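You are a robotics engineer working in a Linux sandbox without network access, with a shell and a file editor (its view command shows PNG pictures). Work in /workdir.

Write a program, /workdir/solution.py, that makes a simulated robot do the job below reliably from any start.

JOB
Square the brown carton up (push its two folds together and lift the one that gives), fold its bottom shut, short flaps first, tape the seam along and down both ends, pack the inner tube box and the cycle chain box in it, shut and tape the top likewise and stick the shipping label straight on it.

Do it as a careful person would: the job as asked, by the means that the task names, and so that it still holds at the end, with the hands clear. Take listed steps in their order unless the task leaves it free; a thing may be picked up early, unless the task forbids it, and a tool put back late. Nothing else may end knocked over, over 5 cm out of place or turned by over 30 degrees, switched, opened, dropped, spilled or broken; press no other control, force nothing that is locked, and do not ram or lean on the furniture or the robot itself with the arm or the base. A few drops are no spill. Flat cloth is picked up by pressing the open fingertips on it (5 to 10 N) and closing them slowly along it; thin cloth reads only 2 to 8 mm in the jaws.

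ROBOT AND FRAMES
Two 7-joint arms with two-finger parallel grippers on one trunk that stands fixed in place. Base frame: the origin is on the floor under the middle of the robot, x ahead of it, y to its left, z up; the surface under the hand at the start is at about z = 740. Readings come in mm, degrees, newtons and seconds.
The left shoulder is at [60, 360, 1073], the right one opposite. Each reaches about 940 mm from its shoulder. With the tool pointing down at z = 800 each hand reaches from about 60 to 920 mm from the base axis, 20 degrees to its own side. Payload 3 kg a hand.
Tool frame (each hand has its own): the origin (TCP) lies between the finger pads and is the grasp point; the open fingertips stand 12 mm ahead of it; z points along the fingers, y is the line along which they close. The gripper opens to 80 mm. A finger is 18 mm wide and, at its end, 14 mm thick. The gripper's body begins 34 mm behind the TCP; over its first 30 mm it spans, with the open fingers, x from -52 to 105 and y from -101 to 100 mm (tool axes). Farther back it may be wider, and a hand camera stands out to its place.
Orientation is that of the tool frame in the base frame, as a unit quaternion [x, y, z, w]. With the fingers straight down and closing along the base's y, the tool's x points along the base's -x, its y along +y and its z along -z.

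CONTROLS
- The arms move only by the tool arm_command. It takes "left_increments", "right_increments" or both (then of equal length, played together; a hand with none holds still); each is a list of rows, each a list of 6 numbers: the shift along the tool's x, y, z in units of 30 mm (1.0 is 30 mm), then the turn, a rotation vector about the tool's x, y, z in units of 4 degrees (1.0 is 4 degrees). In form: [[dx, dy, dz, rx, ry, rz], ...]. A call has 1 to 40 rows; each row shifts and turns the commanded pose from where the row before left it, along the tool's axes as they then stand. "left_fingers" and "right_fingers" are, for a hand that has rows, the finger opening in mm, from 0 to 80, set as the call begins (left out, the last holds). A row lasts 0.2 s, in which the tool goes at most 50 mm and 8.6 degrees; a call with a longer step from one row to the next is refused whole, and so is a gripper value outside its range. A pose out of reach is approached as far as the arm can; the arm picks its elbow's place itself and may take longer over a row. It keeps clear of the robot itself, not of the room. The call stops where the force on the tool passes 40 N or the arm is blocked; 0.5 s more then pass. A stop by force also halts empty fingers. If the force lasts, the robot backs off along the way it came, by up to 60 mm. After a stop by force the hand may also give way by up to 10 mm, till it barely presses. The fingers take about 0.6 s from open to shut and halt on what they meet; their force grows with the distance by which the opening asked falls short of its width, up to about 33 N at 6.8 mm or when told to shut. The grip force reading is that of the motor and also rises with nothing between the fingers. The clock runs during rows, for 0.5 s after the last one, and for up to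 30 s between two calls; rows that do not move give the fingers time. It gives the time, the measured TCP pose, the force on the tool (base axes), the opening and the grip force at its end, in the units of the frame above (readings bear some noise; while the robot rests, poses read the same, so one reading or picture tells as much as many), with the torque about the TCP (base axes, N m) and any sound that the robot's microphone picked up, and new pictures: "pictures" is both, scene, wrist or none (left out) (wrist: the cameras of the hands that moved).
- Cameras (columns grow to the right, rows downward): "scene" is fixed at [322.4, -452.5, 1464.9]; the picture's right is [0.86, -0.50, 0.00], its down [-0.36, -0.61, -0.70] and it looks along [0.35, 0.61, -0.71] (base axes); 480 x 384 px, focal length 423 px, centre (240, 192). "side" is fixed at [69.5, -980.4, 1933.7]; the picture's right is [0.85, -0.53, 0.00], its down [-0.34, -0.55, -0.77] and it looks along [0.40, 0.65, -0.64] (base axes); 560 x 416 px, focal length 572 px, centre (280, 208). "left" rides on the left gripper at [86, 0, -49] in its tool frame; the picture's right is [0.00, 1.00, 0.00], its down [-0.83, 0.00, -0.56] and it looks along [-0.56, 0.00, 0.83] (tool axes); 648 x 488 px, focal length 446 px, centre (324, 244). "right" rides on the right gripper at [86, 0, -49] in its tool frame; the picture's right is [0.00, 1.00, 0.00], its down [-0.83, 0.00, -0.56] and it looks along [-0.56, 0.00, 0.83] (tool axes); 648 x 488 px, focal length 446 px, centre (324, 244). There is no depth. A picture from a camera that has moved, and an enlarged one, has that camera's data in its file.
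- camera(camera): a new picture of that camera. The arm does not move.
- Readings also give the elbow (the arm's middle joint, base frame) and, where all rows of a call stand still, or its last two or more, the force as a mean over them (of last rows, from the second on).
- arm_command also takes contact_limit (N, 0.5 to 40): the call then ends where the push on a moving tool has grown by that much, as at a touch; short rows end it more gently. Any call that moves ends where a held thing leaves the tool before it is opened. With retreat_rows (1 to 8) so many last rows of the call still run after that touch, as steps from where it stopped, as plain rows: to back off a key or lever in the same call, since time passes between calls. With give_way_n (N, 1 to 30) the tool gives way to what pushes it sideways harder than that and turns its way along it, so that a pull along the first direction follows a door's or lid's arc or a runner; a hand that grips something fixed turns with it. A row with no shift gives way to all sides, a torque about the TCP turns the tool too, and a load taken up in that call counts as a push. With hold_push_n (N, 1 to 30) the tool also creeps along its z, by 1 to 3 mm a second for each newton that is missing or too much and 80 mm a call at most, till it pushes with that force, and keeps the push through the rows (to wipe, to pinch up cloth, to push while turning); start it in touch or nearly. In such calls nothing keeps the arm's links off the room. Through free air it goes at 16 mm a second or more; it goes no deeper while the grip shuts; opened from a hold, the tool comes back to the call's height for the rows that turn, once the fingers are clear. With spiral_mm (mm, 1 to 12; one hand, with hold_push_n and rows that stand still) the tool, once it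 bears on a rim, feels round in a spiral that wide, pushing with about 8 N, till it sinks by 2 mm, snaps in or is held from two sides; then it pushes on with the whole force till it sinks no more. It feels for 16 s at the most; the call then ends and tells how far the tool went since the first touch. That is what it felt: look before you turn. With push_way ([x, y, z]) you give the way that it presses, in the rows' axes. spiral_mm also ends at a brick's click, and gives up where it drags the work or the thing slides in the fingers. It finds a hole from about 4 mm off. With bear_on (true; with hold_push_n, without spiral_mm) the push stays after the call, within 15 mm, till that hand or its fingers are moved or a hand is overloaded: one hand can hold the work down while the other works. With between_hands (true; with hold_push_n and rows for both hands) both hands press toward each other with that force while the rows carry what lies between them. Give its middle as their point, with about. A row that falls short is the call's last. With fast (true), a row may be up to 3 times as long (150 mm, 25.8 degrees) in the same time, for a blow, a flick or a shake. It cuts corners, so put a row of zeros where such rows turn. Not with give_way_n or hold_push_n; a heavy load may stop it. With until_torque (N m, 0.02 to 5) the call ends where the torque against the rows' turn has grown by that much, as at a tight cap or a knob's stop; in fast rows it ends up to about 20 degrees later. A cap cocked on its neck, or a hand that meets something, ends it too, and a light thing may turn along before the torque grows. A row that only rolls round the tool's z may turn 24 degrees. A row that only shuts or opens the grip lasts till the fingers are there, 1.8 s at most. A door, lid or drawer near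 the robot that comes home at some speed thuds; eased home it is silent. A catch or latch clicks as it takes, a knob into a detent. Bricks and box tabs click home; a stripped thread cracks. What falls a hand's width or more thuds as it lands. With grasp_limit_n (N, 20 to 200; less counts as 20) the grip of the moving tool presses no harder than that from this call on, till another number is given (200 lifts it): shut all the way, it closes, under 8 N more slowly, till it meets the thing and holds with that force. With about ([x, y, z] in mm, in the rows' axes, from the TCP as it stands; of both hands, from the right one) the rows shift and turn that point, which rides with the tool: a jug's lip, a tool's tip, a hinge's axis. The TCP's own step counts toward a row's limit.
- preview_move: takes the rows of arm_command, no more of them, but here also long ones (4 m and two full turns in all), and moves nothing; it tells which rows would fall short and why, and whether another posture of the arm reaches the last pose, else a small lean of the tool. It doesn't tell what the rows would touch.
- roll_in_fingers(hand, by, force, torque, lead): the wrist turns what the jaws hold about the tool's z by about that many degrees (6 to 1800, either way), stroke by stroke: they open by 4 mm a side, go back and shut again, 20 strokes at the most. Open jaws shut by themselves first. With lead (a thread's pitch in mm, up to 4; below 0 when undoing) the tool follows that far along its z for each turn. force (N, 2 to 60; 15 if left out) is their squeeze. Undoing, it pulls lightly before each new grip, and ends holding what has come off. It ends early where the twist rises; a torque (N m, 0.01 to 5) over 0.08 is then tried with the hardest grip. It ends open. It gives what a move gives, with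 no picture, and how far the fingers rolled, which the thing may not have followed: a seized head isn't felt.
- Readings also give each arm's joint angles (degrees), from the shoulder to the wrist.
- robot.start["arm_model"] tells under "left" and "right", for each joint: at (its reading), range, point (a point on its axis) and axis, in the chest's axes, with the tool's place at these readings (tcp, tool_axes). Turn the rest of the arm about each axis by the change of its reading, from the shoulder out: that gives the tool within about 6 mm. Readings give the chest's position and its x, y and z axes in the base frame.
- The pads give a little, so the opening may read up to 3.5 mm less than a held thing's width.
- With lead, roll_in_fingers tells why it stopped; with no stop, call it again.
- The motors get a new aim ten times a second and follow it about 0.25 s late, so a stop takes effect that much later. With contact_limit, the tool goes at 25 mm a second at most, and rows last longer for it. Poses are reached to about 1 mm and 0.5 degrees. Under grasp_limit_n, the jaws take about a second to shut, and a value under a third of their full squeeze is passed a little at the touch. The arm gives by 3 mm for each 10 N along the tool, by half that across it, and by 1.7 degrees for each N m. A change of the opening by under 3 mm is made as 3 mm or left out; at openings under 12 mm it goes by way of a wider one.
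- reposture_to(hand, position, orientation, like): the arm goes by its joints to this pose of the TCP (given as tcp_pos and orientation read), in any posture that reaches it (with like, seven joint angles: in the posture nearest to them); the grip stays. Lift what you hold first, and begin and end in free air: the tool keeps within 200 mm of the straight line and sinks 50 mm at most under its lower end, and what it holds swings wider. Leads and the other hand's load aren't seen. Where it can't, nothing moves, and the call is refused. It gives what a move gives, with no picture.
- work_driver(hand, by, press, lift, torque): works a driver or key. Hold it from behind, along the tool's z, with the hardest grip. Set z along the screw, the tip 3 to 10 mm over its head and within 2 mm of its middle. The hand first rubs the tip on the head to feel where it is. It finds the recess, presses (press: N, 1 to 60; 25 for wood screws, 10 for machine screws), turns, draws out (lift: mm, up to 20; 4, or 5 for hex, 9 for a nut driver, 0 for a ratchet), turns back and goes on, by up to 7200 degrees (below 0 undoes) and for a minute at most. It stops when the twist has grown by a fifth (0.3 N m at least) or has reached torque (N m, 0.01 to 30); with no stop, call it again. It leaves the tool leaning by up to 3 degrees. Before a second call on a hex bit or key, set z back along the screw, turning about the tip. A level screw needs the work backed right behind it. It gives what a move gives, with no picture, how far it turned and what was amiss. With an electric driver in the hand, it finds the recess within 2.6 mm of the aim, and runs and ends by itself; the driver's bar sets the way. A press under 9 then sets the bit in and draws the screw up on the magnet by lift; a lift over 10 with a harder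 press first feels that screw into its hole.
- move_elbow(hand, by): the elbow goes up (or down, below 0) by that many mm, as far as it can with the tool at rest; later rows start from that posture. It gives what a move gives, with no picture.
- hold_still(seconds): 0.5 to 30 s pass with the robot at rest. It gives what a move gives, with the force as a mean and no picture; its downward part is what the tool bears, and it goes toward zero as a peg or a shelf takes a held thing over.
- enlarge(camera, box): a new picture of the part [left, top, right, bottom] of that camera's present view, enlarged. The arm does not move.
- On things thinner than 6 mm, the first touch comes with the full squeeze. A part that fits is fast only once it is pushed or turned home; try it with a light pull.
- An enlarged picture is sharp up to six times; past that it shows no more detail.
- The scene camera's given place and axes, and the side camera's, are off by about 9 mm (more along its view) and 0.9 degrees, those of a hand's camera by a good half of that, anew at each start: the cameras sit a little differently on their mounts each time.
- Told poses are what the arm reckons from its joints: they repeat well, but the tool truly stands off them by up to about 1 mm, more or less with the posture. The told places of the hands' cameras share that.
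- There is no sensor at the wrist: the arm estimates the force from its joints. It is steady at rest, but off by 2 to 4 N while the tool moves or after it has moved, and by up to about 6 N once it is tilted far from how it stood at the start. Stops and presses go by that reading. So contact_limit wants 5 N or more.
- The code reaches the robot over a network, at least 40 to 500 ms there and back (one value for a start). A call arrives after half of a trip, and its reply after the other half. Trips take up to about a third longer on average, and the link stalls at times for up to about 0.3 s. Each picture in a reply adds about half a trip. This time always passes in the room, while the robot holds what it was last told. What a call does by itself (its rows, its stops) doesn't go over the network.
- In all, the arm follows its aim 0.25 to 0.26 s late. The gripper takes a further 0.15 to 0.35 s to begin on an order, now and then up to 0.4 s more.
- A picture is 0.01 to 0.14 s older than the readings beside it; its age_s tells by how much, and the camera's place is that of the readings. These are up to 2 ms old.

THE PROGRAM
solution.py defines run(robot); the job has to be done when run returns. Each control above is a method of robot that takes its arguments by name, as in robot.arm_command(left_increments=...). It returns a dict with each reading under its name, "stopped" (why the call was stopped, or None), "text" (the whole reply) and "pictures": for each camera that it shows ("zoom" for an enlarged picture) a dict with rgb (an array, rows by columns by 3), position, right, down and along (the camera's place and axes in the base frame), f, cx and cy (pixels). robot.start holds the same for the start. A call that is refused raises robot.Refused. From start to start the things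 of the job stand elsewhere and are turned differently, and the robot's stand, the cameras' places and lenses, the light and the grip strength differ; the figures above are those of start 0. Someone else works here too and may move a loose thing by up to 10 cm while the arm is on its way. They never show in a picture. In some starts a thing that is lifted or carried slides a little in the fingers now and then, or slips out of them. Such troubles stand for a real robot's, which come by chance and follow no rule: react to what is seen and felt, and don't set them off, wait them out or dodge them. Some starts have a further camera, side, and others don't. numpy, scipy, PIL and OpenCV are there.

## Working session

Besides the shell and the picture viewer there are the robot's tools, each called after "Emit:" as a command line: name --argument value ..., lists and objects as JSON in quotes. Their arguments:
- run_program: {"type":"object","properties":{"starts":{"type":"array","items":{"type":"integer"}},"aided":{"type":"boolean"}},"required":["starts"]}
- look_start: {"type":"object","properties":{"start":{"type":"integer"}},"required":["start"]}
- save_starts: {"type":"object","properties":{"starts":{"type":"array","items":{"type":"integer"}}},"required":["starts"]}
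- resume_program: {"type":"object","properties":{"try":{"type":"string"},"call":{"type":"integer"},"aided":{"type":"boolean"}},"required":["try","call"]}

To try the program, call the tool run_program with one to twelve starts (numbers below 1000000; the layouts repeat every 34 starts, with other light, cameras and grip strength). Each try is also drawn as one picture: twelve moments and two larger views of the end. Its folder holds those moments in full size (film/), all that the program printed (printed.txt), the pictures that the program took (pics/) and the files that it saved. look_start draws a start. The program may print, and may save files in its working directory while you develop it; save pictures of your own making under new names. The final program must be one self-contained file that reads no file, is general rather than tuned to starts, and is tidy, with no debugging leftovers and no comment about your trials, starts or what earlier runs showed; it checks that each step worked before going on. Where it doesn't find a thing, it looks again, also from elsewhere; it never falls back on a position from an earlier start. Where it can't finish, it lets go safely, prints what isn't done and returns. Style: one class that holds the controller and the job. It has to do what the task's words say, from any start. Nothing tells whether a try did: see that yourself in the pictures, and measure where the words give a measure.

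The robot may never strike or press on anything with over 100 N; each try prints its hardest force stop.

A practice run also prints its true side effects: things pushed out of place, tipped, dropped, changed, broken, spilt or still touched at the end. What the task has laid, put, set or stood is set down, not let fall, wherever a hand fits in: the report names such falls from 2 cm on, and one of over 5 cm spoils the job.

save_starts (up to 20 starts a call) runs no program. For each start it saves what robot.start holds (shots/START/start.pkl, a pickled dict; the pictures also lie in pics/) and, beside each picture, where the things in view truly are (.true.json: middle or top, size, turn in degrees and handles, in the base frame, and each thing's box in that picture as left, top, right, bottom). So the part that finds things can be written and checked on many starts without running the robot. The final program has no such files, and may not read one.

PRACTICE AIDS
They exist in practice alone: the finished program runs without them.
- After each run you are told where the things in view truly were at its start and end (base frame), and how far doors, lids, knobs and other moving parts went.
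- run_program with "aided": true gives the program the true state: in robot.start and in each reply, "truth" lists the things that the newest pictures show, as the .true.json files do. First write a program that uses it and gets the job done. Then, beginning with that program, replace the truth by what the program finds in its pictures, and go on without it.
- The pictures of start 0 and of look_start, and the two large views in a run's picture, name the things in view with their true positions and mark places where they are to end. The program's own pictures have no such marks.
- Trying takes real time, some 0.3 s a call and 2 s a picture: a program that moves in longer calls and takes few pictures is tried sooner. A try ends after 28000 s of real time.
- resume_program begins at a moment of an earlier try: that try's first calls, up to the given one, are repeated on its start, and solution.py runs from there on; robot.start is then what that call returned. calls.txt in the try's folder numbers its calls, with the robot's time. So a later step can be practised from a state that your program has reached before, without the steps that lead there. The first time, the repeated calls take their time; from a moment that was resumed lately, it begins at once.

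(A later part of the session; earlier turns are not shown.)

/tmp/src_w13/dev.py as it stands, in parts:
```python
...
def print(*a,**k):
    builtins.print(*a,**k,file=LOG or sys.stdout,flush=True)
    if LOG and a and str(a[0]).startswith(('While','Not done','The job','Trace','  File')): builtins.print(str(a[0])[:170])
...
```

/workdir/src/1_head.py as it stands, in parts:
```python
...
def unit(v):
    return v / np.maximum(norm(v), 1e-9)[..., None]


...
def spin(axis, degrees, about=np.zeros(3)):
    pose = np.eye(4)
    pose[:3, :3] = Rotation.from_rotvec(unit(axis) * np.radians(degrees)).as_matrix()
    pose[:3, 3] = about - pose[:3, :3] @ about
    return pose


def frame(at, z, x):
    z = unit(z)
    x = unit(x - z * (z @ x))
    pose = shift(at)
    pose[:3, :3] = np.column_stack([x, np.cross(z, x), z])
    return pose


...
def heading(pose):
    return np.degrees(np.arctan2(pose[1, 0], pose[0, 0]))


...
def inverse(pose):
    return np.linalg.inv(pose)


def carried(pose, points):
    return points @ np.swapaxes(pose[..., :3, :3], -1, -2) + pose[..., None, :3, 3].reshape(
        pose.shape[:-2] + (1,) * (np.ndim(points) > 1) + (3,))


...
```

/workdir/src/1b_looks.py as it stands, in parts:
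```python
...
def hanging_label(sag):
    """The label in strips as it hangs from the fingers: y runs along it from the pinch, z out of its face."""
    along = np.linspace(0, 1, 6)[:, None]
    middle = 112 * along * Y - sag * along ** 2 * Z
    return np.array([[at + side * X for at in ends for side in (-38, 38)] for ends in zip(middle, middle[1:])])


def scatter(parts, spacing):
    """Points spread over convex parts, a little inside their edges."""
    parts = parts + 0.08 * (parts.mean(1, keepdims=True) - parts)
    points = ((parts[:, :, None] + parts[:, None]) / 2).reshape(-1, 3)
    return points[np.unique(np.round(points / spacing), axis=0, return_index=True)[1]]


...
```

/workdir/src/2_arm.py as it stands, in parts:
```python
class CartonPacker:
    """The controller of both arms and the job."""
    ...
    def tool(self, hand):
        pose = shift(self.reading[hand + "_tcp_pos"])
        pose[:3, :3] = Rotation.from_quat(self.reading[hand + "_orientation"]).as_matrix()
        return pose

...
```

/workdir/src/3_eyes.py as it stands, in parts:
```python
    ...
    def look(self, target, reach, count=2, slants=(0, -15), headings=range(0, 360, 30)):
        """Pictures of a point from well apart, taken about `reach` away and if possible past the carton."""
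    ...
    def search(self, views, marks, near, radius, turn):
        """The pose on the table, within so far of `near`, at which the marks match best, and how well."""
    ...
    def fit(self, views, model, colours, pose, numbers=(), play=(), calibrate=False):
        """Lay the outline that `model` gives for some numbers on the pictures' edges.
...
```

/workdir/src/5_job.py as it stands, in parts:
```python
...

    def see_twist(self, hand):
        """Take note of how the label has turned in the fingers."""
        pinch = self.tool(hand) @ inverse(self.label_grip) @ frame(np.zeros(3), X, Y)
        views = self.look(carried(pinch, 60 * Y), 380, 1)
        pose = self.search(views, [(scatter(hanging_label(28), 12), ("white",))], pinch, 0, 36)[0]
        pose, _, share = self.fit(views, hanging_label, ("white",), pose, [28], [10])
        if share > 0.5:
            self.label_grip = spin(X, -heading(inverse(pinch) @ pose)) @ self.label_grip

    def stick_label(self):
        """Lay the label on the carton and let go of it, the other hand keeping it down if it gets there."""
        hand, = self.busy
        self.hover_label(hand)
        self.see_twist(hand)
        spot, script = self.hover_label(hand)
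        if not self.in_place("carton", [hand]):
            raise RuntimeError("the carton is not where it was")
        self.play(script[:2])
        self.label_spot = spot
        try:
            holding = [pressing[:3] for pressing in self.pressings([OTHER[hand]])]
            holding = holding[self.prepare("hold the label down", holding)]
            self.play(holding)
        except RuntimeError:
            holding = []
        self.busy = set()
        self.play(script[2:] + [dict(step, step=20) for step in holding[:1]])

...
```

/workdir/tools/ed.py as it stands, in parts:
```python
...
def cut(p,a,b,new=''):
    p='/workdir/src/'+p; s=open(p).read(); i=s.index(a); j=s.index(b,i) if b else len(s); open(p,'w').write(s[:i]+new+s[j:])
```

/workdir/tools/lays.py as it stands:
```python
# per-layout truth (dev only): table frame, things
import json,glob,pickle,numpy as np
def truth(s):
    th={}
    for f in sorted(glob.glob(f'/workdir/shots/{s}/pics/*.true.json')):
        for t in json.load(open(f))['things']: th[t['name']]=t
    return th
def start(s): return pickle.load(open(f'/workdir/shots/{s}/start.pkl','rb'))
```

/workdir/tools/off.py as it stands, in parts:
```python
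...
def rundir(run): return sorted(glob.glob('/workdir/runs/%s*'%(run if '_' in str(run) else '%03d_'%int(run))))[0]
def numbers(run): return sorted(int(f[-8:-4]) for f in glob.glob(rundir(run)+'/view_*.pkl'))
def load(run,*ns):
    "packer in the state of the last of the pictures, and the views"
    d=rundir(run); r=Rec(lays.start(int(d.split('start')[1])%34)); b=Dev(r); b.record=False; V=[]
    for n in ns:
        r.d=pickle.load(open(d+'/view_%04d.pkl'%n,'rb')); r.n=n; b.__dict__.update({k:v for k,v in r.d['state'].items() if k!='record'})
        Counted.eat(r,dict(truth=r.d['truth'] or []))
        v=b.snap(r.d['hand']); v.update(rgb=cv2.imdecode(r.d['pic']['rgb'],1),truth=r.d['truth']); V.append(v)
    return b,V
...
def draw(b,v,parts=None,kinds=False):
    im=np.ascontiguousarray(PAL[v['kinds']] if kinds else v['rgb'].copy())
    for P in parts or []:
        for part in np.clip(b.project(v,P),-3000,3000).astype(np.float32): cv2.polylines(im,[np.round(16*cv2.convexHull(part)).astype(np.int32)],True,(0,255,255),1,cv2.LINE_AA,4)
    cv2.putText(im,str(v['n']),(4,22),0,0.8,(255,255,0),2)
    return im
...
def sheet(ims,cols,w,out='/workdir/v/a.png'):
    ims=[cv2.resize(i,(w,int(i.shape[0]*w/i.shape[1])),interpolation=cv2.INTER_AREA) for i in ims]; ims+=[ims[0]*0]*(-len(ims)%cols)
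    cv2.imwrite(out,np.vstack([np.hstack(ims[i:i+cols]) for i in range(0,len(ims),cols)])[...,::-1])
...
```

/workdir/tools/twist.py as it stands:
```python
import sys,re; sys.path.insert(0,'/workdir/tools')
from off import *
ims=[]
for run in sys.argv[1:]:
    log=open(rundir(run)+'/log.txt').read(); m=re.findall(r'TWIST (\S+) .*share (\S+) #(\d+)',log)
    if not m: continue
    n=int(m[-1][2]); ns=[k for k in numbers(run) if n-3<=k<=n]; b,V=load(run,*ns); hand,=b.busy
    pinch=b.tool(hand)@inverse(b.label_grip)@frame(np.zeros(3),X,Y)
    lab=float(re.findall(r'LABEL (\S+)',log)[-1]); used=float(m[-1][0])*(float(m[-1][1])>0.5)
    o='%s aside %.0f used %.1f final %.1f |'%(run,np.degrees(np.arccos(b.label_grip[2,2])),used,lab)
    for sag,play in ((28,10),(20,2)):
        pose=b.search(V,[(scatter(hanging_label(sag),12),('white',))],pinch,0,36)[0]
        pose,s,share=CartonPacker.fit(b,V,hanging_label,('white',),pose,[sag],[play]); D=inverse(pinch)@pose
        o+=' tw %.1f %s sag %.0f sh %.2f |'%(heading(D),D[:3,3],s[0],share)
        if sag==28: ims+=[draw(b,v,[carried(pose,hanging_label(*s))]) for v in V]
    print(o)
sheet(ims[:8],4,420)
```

```bash
cd /workdir; cat tools/off.py; ls runs 2>/dev/null | tail -5; ls
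```

```text
# offline harness: recorded view_NNNN.pkl -> views
import sys,glob,os,pickle,time
os.environ['OMP_NUM_THREADS']=os.environ['OPENBLAS_NUM_THREADS']='1'
sys.path.insert(0,'/workdir/tools')
import lays
exec(''.join(open(f).read() for f in sorted(glob.glob('/workdir/src/[0-9]*.py')))+open('/workdir/src/dev.py').read())
class Rec:
    class Refused(Exception): pass
    def __init__(s,start): s.start=start; s.d=None; s.truth={}; s.n=0
    def hold_still(s,**k): return dict(s.d['reading'],text='')
    def camera(s,camera): return {'pictures':{camera:dict(s.d['pic'],rgb=cv2.imdecode(s.d['pic']['rgb'],1))}}
def rundir(run): return sorted(glob.glob('/workdir/runs/%s*'%(run if '_' in str(run) else '%03d_'%int(run))))[0]
def numbers(run): return sorted(int(f[-8:-4]) for f in glob.glob(rundir(run)+'/view_*.pkl'))
def load(run,*ns):
    "packer in the state of the last of the pictures, and the views"
    d=rundir(run); r=Rec(lays.start(int(d.split('start')[1])%34)); b=Dev(r); b.record=False; V=[]
    for n in ns:
        r.d=pickle.load(open(d+'/view_%04d.pkl'%n,'rb')); r.n=n; b.__dict__.update({k:v for k,v in r.d['state'].items() if k!='record'})
        Counted.eat(r,dict(truth=r.d['truth'] or []))
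        v=b.snap(r.d['hand']); v.update(rgb=cv2.imdecode(r.d['pic']['rgb'],1),truth=r.d['truth']); V.append(v)
    return b,V
PAL=np.array([[40,120,40],[230,230,230],[170,120,60],[255,140,0],[230,0,0],[0,60,255],[20,20,20],[120,0,120],[255,255,0],[0,255,255]],np.uint8)
def draw(b,v,parts=None,kinds=False):
    im=np.ascontiguousarray(PAL[v['kinds']] if kinds else v['rgb'].copy())
    for P in parts or []:
        for part in np.clip(b.project(v,P),-3000,3000).astype(np.float32): cv2.polylines(im,[np.round(16*cv2.convexHull(part)).astype(np.int32)],True,(0,255,255),1,cv2.LINE_AA,4)
    cv2.putText(im,str(v['n']),(4,22),0,0.8,(255,255,0),2)
    return im
def carton(b): return [carried(b.at['carton'],b.carton())]
def sheet(ims,cols,w,out='/workdir/v/a.png'):
    ims=[cv2.resize(i,(w,int(i.shape[0]*w/i.shape[1])),interpolation=cv2.INTER_AREA) for i in ims]; ims+=[ims[0]*0]*(-len(ims)%cols)
    cv2.imwrite(out,np.vstack([np.hstack(ims[i:i+cols]) for i in range(0,len(ims),cols)])[...,::-1])
if __name__=='__main__':
    # off.py run cols width n n n ...   (k suffix = class map)
    ims=[]
    for a in sys.argv[4:]:
        b,V=load(sys.argv[1],int(a.rstrip('kp'))); ims.append(draw(b,V[0],None if 'p' in a or 'carton' not in b.at else carton(b)+[carried(b.at[k],getattr(b,'looks',LOOKS)[k]['outline']) for k in b.things if k in LOOKS and k!='leaflet'],'k' in a))
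    sheet(ims,int(sys.argv[2]),int(sys.argv[3]))
101_start164
101_start166
101_start167
101_start168
101_start169
exp.py
exp_pack.py
kin.py
lib0.py
mounts
pics
runs
shots
solution.py
src
src_w6
start0
tools
v
```

```bash
cd /workdir; grep -l TWIST runs/*/log.txt | tr '\n' ' '; grep -h -A0 "held thing left" runs/09*/log.txt runs/10*/log.txt | cut -c1-150 | sort | uniq -c | sort -rn | head -20
```

```text
runs/068_start9/log.txt runs/079_start29/log.txt runs/081_start14/log.txt runs/081_start19/log.txt runs/081_start3/log.txt runs/081_start5/log.txt runs/087_start19/log.txt runs/089_start35/log.txt runs/089_start38/log.txt runs/089_start46/log.txt runs/090_start51/log.txt runs/090_start63/log.txt runs/091_start24/log.txt runs/091_start54/log.txt runs/091_start56/log.txt runs/091_start57/log.txt runs/091_start59/log.txt runs/098_start104/log.txt runs/098_start110/log.txt runs/098_start113/log.txt runs/098_start117/log.txt runs/098_start142/log.txt runs/098_start146/log.txt runs/098_start149/log.txt runs/098_start152/log.txt runs/101_start154/log.txt runs/101_start157/log.txt runs/101_start162/log.txt runs/101_start164/log.txt runs/101_start166/log.txt runs/101_start167/log.txt runs/101_start168/log.txt runs/101_start169/log.txt      12 --
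      2 While packing the cycle chain box, a move fell short: stopped in row 5 (left hand): the held thing left the tool; the commanded pose is now the measur
      1 While taping the top, a move fell short: stopped in row 9 (left hand): the held thing left the tool; the commanded pose is now the measured one; looki
      1 While taping the top, a move fell short: stopped in row 8 (left hand): the held thing left the tool; the commanded pose is now the measured one; looki
      1 While taping the top, a move fell short: stopped in row 26 (right hand): the held thing left the tool; the commanded pose is now the measured one; loo
      1 While taping the top, a move fell short: stopped in row 20 (left hand): the held thing left the tool; the commanded pose is now the measured one; look
      1 While taping the top, a move fell short: stopped in row 10 (right hand): the held thing left the tool; the commanded pose is now the measured one; loo
      1 While taping the bottom, a move through the air was stopped: stopped (right hand): the held thing left the tool; the commanded pose is now the measure
      1 While taping the bottom, a move fell short: stopped in row 14 (right hand): the held thing left the tool; the commanded pose is now the measured one; 
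      1 While taping the bottom, a move fell short: stopped in row 13 (right hand): the held thing left the tool; the commanded pose is now the measured one; 
      1 While taping the bottom, a move fell short: stopped in row 12 (right hand): the held thing left the tool; the commanded pose is now the measured one; 
      1 While taking the label, a move fell short: stopped in row 5 (left hand): the held thing left the tool; the commanded pose is now the measured one; loo
      1 While taking the label, a move fell short: stopped in row 17 (left hand): the held thing left the tool; the commanded pose is now the measured one; lo
```

```bash
cd /workdir && for r in 068_start9 079_start29 081_start14 081_start19 081_start3 081_start5 087_start19; do echo $r $(grep -h -o "TWIST.*\|LABEL.*" runs/$r/log.txt | tr '\n' ' '); done; python3 tools/twist.py 098_start104 098_start110 098_start113 098_start117 098_start142 098_start146 098_start149 098_start152 101_start154 101_start157 101_start162 101_start164 101_start166 101_start167 101_start168 101_start169 2>&1 | cut -c1-200
```

```text
068_start9 TWIST 1.8 [5.7 4.3 4.5] sag [18.2] share 0.48 #657 TWIST 3.8 [ 4.1 11.6 2.3] sag [22.1] share 0.74 #674 LABEL -1.0 [-36.1 13.2 20. ] -90.0
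079_start29 TWIST -1.0 [-14.8 -25.3 0.6] sag [28.5] share 0.29 #1080 LABEL 0.7 [-36.7 -9.3 20. ] 83.0
081_start14 TWIST -33.3 [-16. 4.4 2.3] sag [20.4] share 0.45 #783 LABEL 0.9 [36. 9.4 20. ] -97.0
081_start19 TWIST 0.5 [3.1 3.3 4.7] sag [23.9] share 0.73 #667 LABEL -0.6 [-33.8 18.4 20. ] -95.0
081_start3 TWIST -2.2 [0.6 2.7 3.5] sag [28.8] share 0.32 #623 LABEL -1.9 [ 33.7 -20. 20. ] 121.0
081_start5 TWIST 1.6 [6.3 6. 2. ] sag [19.6] share 0.77 #564 LABEL -1.2 [31.2 12.3 20. ] -92.0
087_start19 TWIST 0.1 [-0.1 -2.1 -0.2] sag [18.3] share 0.98 #642 LABEL -0.0 [-33. 20.5 20. ] -94.0
098_start104 aside 30 used 0.1 final 0.2 | tw 0.3 [-2. -4.  0.] sag 19 sh 0.83 | tw 0.2 [-2.6 -2.8 -2.4] sag 17 sh 0.55 |
098_start110 aside 45 used -1.2 final 0.9 | tw -0.5 [-2.1 -2.6  4.7] sag 20 sh 0.72 | tw -2.3 [-6.5 -2.4 -0.1] sag 16 sh 0.54 |
098_start113 aside 30 used -0.0 final -0.5 | tw -0.4 [-2.8 -0.2 -0.8] sag 18 sh 0.47 | tw -0.5 [-2.8 -0.4 -0.8] sag 18 sh 0.47 |
098_start117 aside 45 used -1.5 final 1.1 | tw -1.8 [-2.8  0.9  2.4] sag 20 sh 0.81 | tw -2.1 [-5.7  1.8 -0. ] sag 19 sh 0.64 |
098_start142 aside 30 used -0.0 final -1.6 | tw 0.1 [ 0.2  1.5 -0.2] sag 17 sh 0.60 | tw 0.0 [ 0.1  1.4 -0.2] sag 17 sh 0.60 |
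098_start146 aside 15 used 0.0 final 0.0 | tw 0.8 [-3.3  0.1  0. ] sag 21 sh 0.47 | tw 0.8 [-3.3  0.1 -0.4] sag 21 sh 0.46 |
098_start149 aside 30 used 0.0 final 1.2 | tw 0.6 [ 4.8 -1.9  4.8] sag 19 sh 0.47 | tw 0.5 [ 1.5  1.1 -0. ] sag 17 sh 0.51 |
098_start152 aside 30 used 0.2 final -0.3 | tw -0.3 [-1.8 -0.4  0. ] sag 18 sh 0.83 | tw -0.4 [-1.8 -0.4 -0.1] sag 18 sh 0.83 |
101_start154 aside 15 used -0.0 final 0.3 | tw -0.2 [-0.1 -0.4  2.1] sag 19 sh 0.52 | tw -0.2 [-0.  -0.5  2.1] sag 19 sh 0.53 |
101_start157 aside 15 used 0.4 final -0.5 | tw 0.3 [0.9 1.2 2.6] sag 20 sh 0.68 | tw 0.3 [1.1 1.1 2.8] sag 20 sh 0.68 |
101_start162 aside 30 used 0.1 final -0.1 | tw -0.2 [ 3.  -1.9  2.4] sag 20 sh 0.76 | tw -1.7 [-3.2 -2.2 -2.4] sag 16 sh 0.93 |
101_start164 aside 45 used -5.0 final 3.8 | tw -46.9 [-28.5   8.1  -0.5] sag 1 sh 0.34 | tw -0.9 [-2.4  0.6 -0.3] sag 17 sh 0.49 |
101_start166 aside 45 used 0.0 final 0.0 | tw 2.2 [ 2.1 -0.5  3.4] sag 21 sh 0.34 | tw 0.4 [-0.6  3.8  1.8] sag 19 sh 0.45 |
101_start167 aside 15 used -0.2 final -0.8 | tw -0.1 [ 3.6 -0.5  3.2] sag 20 sh 0.66 | tw -0.7 [2.1 0.1 1. ] sag 18 sh 0.72 |
101_start168 aside 45 used 0.0 final 0.5 | tw 0.7 [-2.9 -0.3  0. ] sag 24 sh 0.34 | tw -0.2 [-3.8 -2.3 -1.6] sag 18 sh 0.34 |
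101_start169 aside 30 used -0.0 final -0.4 | tw -2.2 [-8.7 -0.6 -4.9] sag 14 sh 0.24 | tw -15.4 [-12.3  17.5   0. ] sag 23 sh 0.40 |
```

```bash
cd /workdir && cat > tools/twist.py <<'EOF'
import sys,re; sys.path.insert(0,'/workdir/tools')
from off import *
ims=[]
for run in sys.argv[1:]:
    log=open(rundir(run)+'/log.txt').read(); m=re.findall(r'TWIST (\S+) .*share (\S+) #(\d+)',log)
    if not m: continue
    n=int(m[-1][2]); ns=[k for k in numbers(run) if n-3<=k<=n]; b,V=load(run,*ns); hand,=b.busy
    pinch=b.tool(hand)@inverse(b.label_grip)@frame(np.zeros(3),X,Y)
    lab=float(re.findall(r'LABEL (\S+)',log)[-1]); used=float(m[-1][0])*(float(m[-1][1])>0.5)
    o='%s true %.1f |'%(run,lab+used)
    V=[v for v in V if v['hand']!=hand]
    if not V: print(o,'no view'); continue
    o+=' face %.0f |'%np.degrees(np.arccos(abs(unit(V[0]['camera'][:3,3]-carried(pinch,60*Y))@pinch[:3,2])))
    for sag,play,off in ((19,2,0),(19,2,10),(19,2,-20)):
        P=pinch@spin(Z,off)
        pose=b.search(V,[(scatter(hanging_label(sag),12),('white',))],P,0,36)[0]
        pose,s,share=CartonPacker.fit(b,V,hanging_label,('white',),pose,[sag],[play]); D=inverse(pinch)@pose
        o+=' tw %.1f %s sag %.0f sh %.2f |'%(heading(D),D[:2,3],s[0],share)
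        if off==0: ims+=[draw(b,v,[carried(pose,hanging_label(*s))]) for v in V]
    print(o)
sheet(ims[:16],4,400)
EOF
python3 tools/twist.py 098_start104 098_start110 098_start113 098_start117 098_start142 098_start146 098_start149 098_start152 101_start154 101_start157 101_start162 101_start164 101_start166 101_start167 101_start168 101_start169 2>&1 | cut -c1-200
```

```text
098_start104 true 0.3 | face 37 | tw 0.3 [-2.9 -2.7] sag 18 sh 0.90 | tw 0.5 [-3. -3.] sag 18 sh 0.90 | tw 0.4 [-2.7 -2.6] sag 18 sh 0.81 |
098_start110 true -0.3 | face 38 | tw -1.1 [-7.7 -1. ] sag 19 sh 0.93 | tw -1.2 [-7.8 -1.2] sag 18 sh 0.93 | tw -1.2 [-7.8 -1.2] sag 18 sh 0.93 |
098_start113 true -0.5 | face 45 | tw -0.5 [-2.3 -0.8] sag 18 sh 1.00 | tw -0.7 [-2.4 -1.3] sag 18 sh 1.00 | tw -0.7 [-2.4 -1.3] sag 18 sh 1.00 |
098_start117 true -0.4 | face 54 | tw -2.3 [-5.9  1.4] sag 18 sh 1.00 | tw -2.3 [-6.1  1.3] sag 18 sh 1.00 | tw -2.6 [-6.5  1.4] sag 18 sh 1.00 |
098_start142 true -1.6 | face 15 | tw 0.1 [-0.1  2. ] sag 17 sh 0.79 | tw -0.1 [0.1 1.6] sag 18 sh 0.77 | tw -0.0 [0.1 1.7] sag 18 sh 0.77 |
098_start146 true 0.0 | face 36 | tw 0.2 [-3.  -0.3] sag 18 sh 0.84 | tw 0.1 [-3.1 -0.3] sag 18 sh 0.87 | tw 0.1 [-3.1 -0.3] sag 18 sh 0.87 |
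098_start149 true 1.2 | face 47 | tw 0.6 [1.5 1.3] sag 18 sh 1.00 | tw 0.3 [1.5 1.1] sag 17 sh 1.00 | tw 0.3 [1.5 1.1] sag 17 sh 1.00 |
098_start152 true -0.1 | face 32 | tw -0.4 [-1.9 -1.2] sag 18 sh 1.00 | tw -0.5 [-1.9 -1.2] sag 17 sh 1.00 | tw -0.5 [-1.9 -1.2] sag 17 sh 1.00 |
101_start154 true 0.3 | face 36 | tw -0.3 [-1.1 -0.2] sag 18 sh 0.98 | tw -0.3 [-1.1 -0.3] sag 18 sh 0.98 | tw -0.3 [-1.1 -0.3] sag 18 sh 0.98 |
101_start157 true -0.1 | face 37 | tw -0.2 [-0.6  1.2] sag 18 sh 0.78 | tw -0.4 [-0.8  0.9] sag 17 sh 0.78 | tw -0.4 [-0.8  0.9] sag 17 sh 0.78 |
101_start162 true 0.0 | face 56 | tw -1.2 [-2.8 -0.1] sag 17 sh 1.00 | tw -0.9 [-2.6  0.1] sag 17 sh 0.97 | tw -0.9 [-2.6  0.1] sag 17 sh 0.97 |
101_start164 true -1.2 | face 36 | tw -1.0 [-2.3  0.8] sag 17 sh 0.80 | tw -1.1 [-3.8  1. ] sag 17 sh 0.80 | tw -1.1 [-2.4  0.6] sag 17 sh 0.80 |
101_start166 true 0.0 | face 37 | tw 0.3 [0.1 3.3] sag 17 sh 0.95 | tw 0.4 [0.1 3. ] sag 17 sh 0.95 | tw 0.4 [0.1 3. ] sag 17 sh 0.95 |
101_start167 true -1.0 | face 46 | tw -0.6 [ 2.5 -0.1] sag 18 sh 0.93 | tw -0.4 [ 2.6 -0.1] sag 18 sh 0.93 | tw -0.4 [ 2.6 -0.1] sag 18 sh 0.93 |
101_start168 true 0.5 | face 27 | tw -0.2 [-3.6 -2.4] sag 17 sh 1.00 | tw -0.1 [-3.5 -2.3] sag 17 sh 1.00 | tw -0.1 [-3.5 -2.3] sag 17 sh 1.00 |
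101_start169 true -0.4 | face 56 | tw -0.9 [-5.9  1.2] sag 18 sh 1.00 | tw -0.8 [-5.9  1.6] sag 19 sh 1.00 | tw -0.6 [-5.7  1.4] sag 19 sh 0.97 |
```

View /workdir/v/a.png

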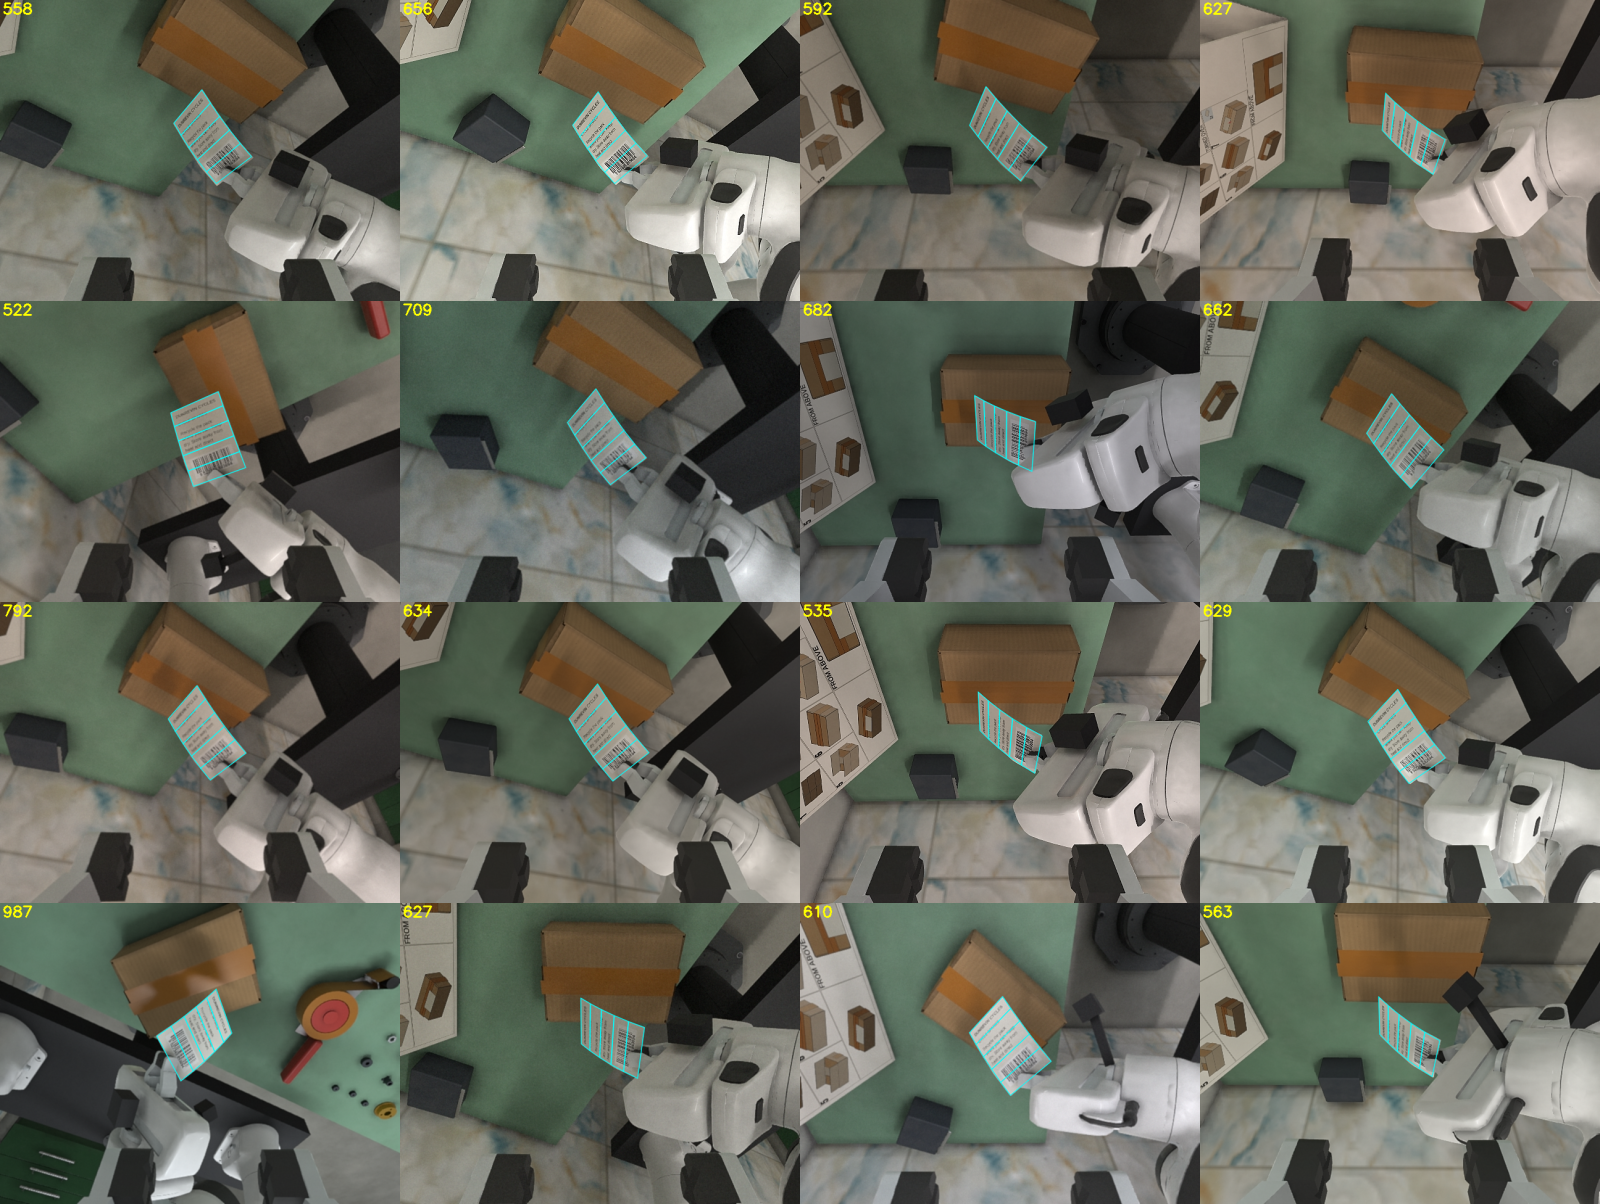

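```bash
cd /workdir && cat tools/ed.py && python3 - <<'EOF'
import sys; sys.path.insert(0,'tools')
from ed import *
cut('5_job.py','    def see_twist(self, hand):','    def stick_label(self):','''    def see_twist(self, hand):
        """Take note, by the other hand's camera, of whether the label has turned in the fingers."""
        pinch = self.tool(hand) @ inverse(self.label_grip) @ frame(np.zeros(3), X, Y)
        for view in self.look(carried(pinch, 60 * Y), 380, 1)[:-1]:
            pose = self.search([view], [(scatter(hanging_label(18), 12), ("white",))], pinch, 0, 36)[0]
            pose, _, share = self.fit([view], hanging_label, ("white",), pose, [18], [2])
            twist = heading(inverse(pinch) @ pose)
            if share > 0.65 and abs(twist) > 3:
                self.label_grip = spin(X, -twist) @ self.label_grip

''')
EOF
cat tools/fake.py | head -120; cat tools/build.py; nproc
```

```text
def sub(p,*pairs):
    p='/workdir/src/'+p; s=open(p).read()
    for a,b in zip(pairs[::2],pairs[1::2]):
        assert s.count(a)==1,(p,a,s.count(a)); s=s.replace(a,b)
    open(p,'w').write(s)
def cut(p,a,b,new=''):
    p='/workdir/src/'+p; s=open(p).read(); i=s.index(a); j=s.index(b,i) if b else len(s); open(p,'w').write(s[:i]+new+s[j:])
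# kinematics-only robot: fake.py layouts...  (runs the planning of the whole job with perfect outcomes)
import sys,glob,os,io,contextlib
os.environ['OMP_NUM_THREADS']=os.environ['OPENBLAS_NUM_THREADS']='1'
sys.path.insert(0,'/workdir/tools')
import lays
exec(''.join(open(f).read() for f in sorted(glob.glob('/workdir/src/[0-9]*.py')))+open('/workdir/src/dev.py').read())
class FakeRobot:
    class Refused(Exception): pass
    def __init__(s,n): s.start=lays.start(n); s.now={k:v for k,v in s.start.items() if k!='pictures'}; s.now['text']=''; s.k=CartonPacker(s); s.n=0
    def set(s,h,q):
        T=s.k.forward(h,q)[0][0]; s.now=dict(s.now,**{h+'_tcp_pos':T[:3,3],h+'_orientation':Rotation.from_matrix(T[:3,:3]).as_quat(),h+'_joint angles':q[0]}); s.k.reading=s.now
    def arm_command(s,**kw):
        s.n+=1
        for h in HANDS:
            if h+'_increments' in kw:
                T=s.k.tool(h); q=s.k.joints(h)[None]
                for r in np.array(kw[h+'_increments']):
                    D=shift(r[:3]*30); D[:3,:3]=Rotation.from_rotvec(r[3:]*4,degrees=True).as_matrix(); T=T@D
                    if r.any(): q,e=s.k.solve(h,T,q,2); assert e[0]<3,'fell short'
                s.set(h,s.k.solve(h,T,q,4)[0]); s.now[h+'_opening']=max(3,kw.get(h+'_fingers',s.now[h+'_opening']))
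        return s.now
    def reposture_to(s,hand,like,**k): s.n+=1; s.set(hand,np.array([like])); return s.now
    def hold_still(s,**k): return s.now
    def camera(s,**k): return s.now
class Fake(Dev):
    def snap(s,hand): s.robot.n+=2; return hand
    def survey(s): s.look(s.bench,490,4)
    def follow_others(s,v): pass
    def in_place(s,*a): return True
    def push(s,*a): return np.eye(4)
    def save(s,t): pass
    def handle_angle(s):
        s.k_h=getattr(s,"k_h",0)+1; return DROOP*(s.tool("right")[2,3]>800)
    def inspect_tape(s):
        top=s.at['carton']@shift((s.rim()+6)*Z); s.tape_laid=False; s.taped=True
        for end in (top,top@spin(Z,180)):
            h=s.look_at_end(end); c=carried(inverse(end)@s.tool(h),vec(86,0,-49))
            if c[1]>-160: s.log+=' [noend]'
            elif norm(c+90*Y)<300: s.log+=' [near]'
    def see_twist(s,h): s.log+='' if len(s.look(carried(s.tool(h)@inverse(s.label_grip),60*Z),380,1))>1 else ' [notwist]'
    def press_label(s): CartonPacker.press_label(s)
    def holds(s,h): return s.asked[h]==0 and (s.inplay or len(s.load[h])>0)
    inplay=False
    def play(s,sc):
        s.inplay=True; Dev.play(s,sc); s.inplay=False; pass
    def find(s,name,views,near,*a):
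        s.mark(name,near); s.log+='' if len(views)>1 or a[0]==70 else ' [1view]'; return True
    def search(s,v,m,near,*a): return near@shift(37*Y*(a[0]==70)),1
    def seen_inside(s,name): return s.packed==name and CartonPacker.seen_inside(s,name)
    packed=None
    def work(s,what,thing,*a):
        r=CartonPacker.work(s,what,thing,*a)
        if what[:4]=='pack': s.packed=thing
        if what[:4]=='drag': s.log+=' DRAG'
        return r
    def fit(s,v,m,c,pose): return pose,(),1
    def find_carton(s,views,*a):
        P=s.at['carton']
        if s.attitude=='standing' and abs(wrap(heading(P)-40))>90: P=P@spin(Z,180)
        s.expect(P); s.log+='' if len(views)>1 else ' [1view]'
        if s.tab(P) not in s.log[-70:]: s.log+=' '+s.tab(P)
        return 1
    def next_step(s): return CartonPacker.next_step(s)
    def tab(s,P): return '(%.0f,%.0f|%.0f)'%(*(inverse(s.table)@P)[:2,3],heading(P))
    def prepare(s,what,*a,**k):
        f=io.StringIO()
        try:
            with contextlib.redirect_stdout(f): i=Dev.prepare(s,what,*a,**k)
        except RuntimeError:
            if what[:5] in('hold ','carry'): s.log+=' no-'+what[:5]; raise
            s.log+=f.getvalue().strip(); raise KeyboardInterrupt
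        sc=float(f.getvalue().split('score')[-1].split()[0])
        if sc<LOW: s.log+=' %s:%.0f'%(what[:4].strip(),sc)
        return i
DROOP=float(os.environ.get("DROOP",0))
LOW=int(os.environ.get('LOW',99))
BASE={1:(-425,-525),3:(-425,-575),6:(-425,-525),8:(-375,-525),18:(-425,-525),23:(-425,-525),32:(-475,-525)}
def make(n):
    T=lays.truth(n); b=Fake(FakeRobot(n)); b.log=''
    if 'red tape gun' in T: g=T['red tape gun']; F=place(*g['centre'][:2],g['yaw']-5)@shift(vec(-227,758,0))
    else: F=place(*-vec(*BASE[n]),0)
    b.table=F; big=lambda lo,hi:block(F,lo,hi)
    b.room['left']=big((-3e3,8,0),(3e3,99,3e3))[[4]]; b.room['back']=big((708,0,0),(999,1,1))[[3]]; b.edge=-big((13,0,0),(99,1,1))[3]
    L=F@shift(vec(457,-440,0))@spin(Z,-2)
    b.room['leaflet']=np.vstack([block(L@spin(Y,35),(-3,-280,0),(300,280,325))[[1,3,4]],[[0,0,1,1010]]])
    for k in ('inner tube box','cycle chain box','label','tape gun'):
        t=T.get(TRUE.get(k,k)) or dict(centre=carried(F,vec(227,-758,29)),yaw=heading(F)+5); b.mark(k,place(*t['centre'][:2],t['yaw']))
    c=T['brown carton inside']; b.expect(place(*c['top'][:2],c['yaw'])@shift(vec(75,40,0))); b.bench=b.at['carton'][:3,3]
    return b
def one(n):
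    SEED=int(os.environ.get("SEED",0))
    b=make(n); b.strength=float(os.environ.get("STR",20)); b.random=np.random.RandomState(SEED); t=time.process_time(); f=io.StringIO()
    try:
        with contextlib.redirect_stdout(f): b.run()
    except KeyboardInterrupt: pass
    except Exception as e: b.log+=' !! '+''.join(traceback.format_exc().splitlines(True)[-5:])
    return '%d #%d %.0fs%s %s'%(n,b.robot.n,time.process_time()-t,b.log,f.getvalue().strip().replace('The job is done.','OK'))
if __name__=='__main__':
    from multiprocessing import Pool
    for r in Pool(2).imap(one,[int(a) for a in sys.argv[1:]] or range(34)): builtins.print(r,flush=True)
#!/usr/bin/env python3
# build.py [RUN:TAG]  -> dev solution.py ;  build.py final
import sys,glob,pickle,zlib,base64,re
src=''.join(open(f).read() for f in sorted(glob.glob('/workdir/src/[0-9]*.py')))
if sys.argv[1:]==['final']: open('/workdir/solution.py','w').write(src); sys.exit()
enc=lambda b:repr(base64.b64encode(zlib.compress(b)))
state='None'; s=9
if len(sys.argv)>1:
    r,tag=sys.argv[1].split(':'); d=sorted(glob.glob(f'/workdir/runs/{r}'+('' if '_' in r else '_*')))[0]; s=int(d.split('start')[1])%34
    b=open(glob.glob(f'{d}/**/ck_{tag}.pkl',recursive=True)[0],'rb').read(); state=enc(b); print('resume',d.split('/')[-1],'call',pickle.loads(b)[0])
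st=pickle.load(open(f'/workdir/shots/{s}/start.pkl','rb'))
open('/workdir/solution.py','w').write(src+open('/workdir/src/dev.py').read()+'STATE=%s\nSTART=%s\n'%(state,enc(pickle.dumps({k:st[k] for k in('arm_model','chest position')})))+open('/workdir/exp.py').read())
2
```

```bash
cd /workdir && (timeout 570 python3 tools/fake.py 30 24 > /tmp/fake_a.txt 2>&1 &) ; awk 'length>120 {print FILENAME":"FNR": "length}' src/[0-9]*.py; python3 -c "import pyflakes" 2>&1; python3 -c "import pycodestyle" 2>&1; cat tools/log.sh; ls -la runs/101_start154 | head -12; ls runs/101_start154/film | head -30
```

```text
src/2_arm.py:415: 121
src/3_eyes.py:150: 123
src/4_script.py:204: 125
src/4_script.py:263: 121
src/5_job.py:81: 122
src/5_job.py:151: 123
src/5_job.py:185: 124
src/5_job.py:221: 122
src/5_job.py:278: 123
src/5_job.py:293: 121
src/5_job.py:358: 121
Traceback (most recent call last):
  File "<string>", line 1, in <module>
    import pyflakes
ModuleNotFoundError: No module named 'pyflakes'
Traceback (most recent call last):
  File "<string>", line 1, in <module>
    import pycodestyle
ModuleNotFoundError: No module named 'pycodestyle'
#!/bin/bash
# log.sh RUN : the dev log without the per-move lines
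sed -E 's/ *[lr]\[[^]]*\]([lr]\[[^]]*\])? #[0-9]* L \[[^]]*\] F\[[^]]*\] o[0-9]* R \[[^]]*\] F\[[^]]*\] o[0-9]*//g; s/ 0\.00//g' /workdir/runs/$1*/log.txt | grep -v '^ *$'
total 56260
drwxr-xr-x   4 agent agent    4096 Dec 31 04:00 .
drwxr-xr-x 145 agent agent    4096 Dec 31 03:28 ..
-rw-r--r--   1 agent agent   19960 Jan  1  1970 calls.txt
-rw-r--r--   1 agent agent   40123 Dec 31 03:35 ck_110.pkl
-rw-r--r--   1 agent agent   40148 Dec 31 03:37 ck_147.pkl
-rw-r--r--   1 agent agent   40147 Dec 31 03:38 ck_168.pkl
-rw-r--r--   1 agent agent   40570 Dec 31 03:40 ck_251.pkl
-rw-r--r--   1 agent agent   40860 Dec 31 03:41 ck_291.pkl
-rw-r--r--   1 agent agent   34051 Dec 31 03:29 ck_31.pkl
-rw-r--r--   1 agent agent   41129 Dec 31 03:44 ck_381.pkl
-rw-r--r--   1 agent agent   41086 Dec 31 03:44 ck_391.pkl
00_0s.png
01_44s.png
02_131s.png
03_194s.png
04_271s.png
05_394s.png
06_546s.png
07_750s.png
08_1035s.png
09_1214s.png
10_1426s.png
11_1625s.png
```

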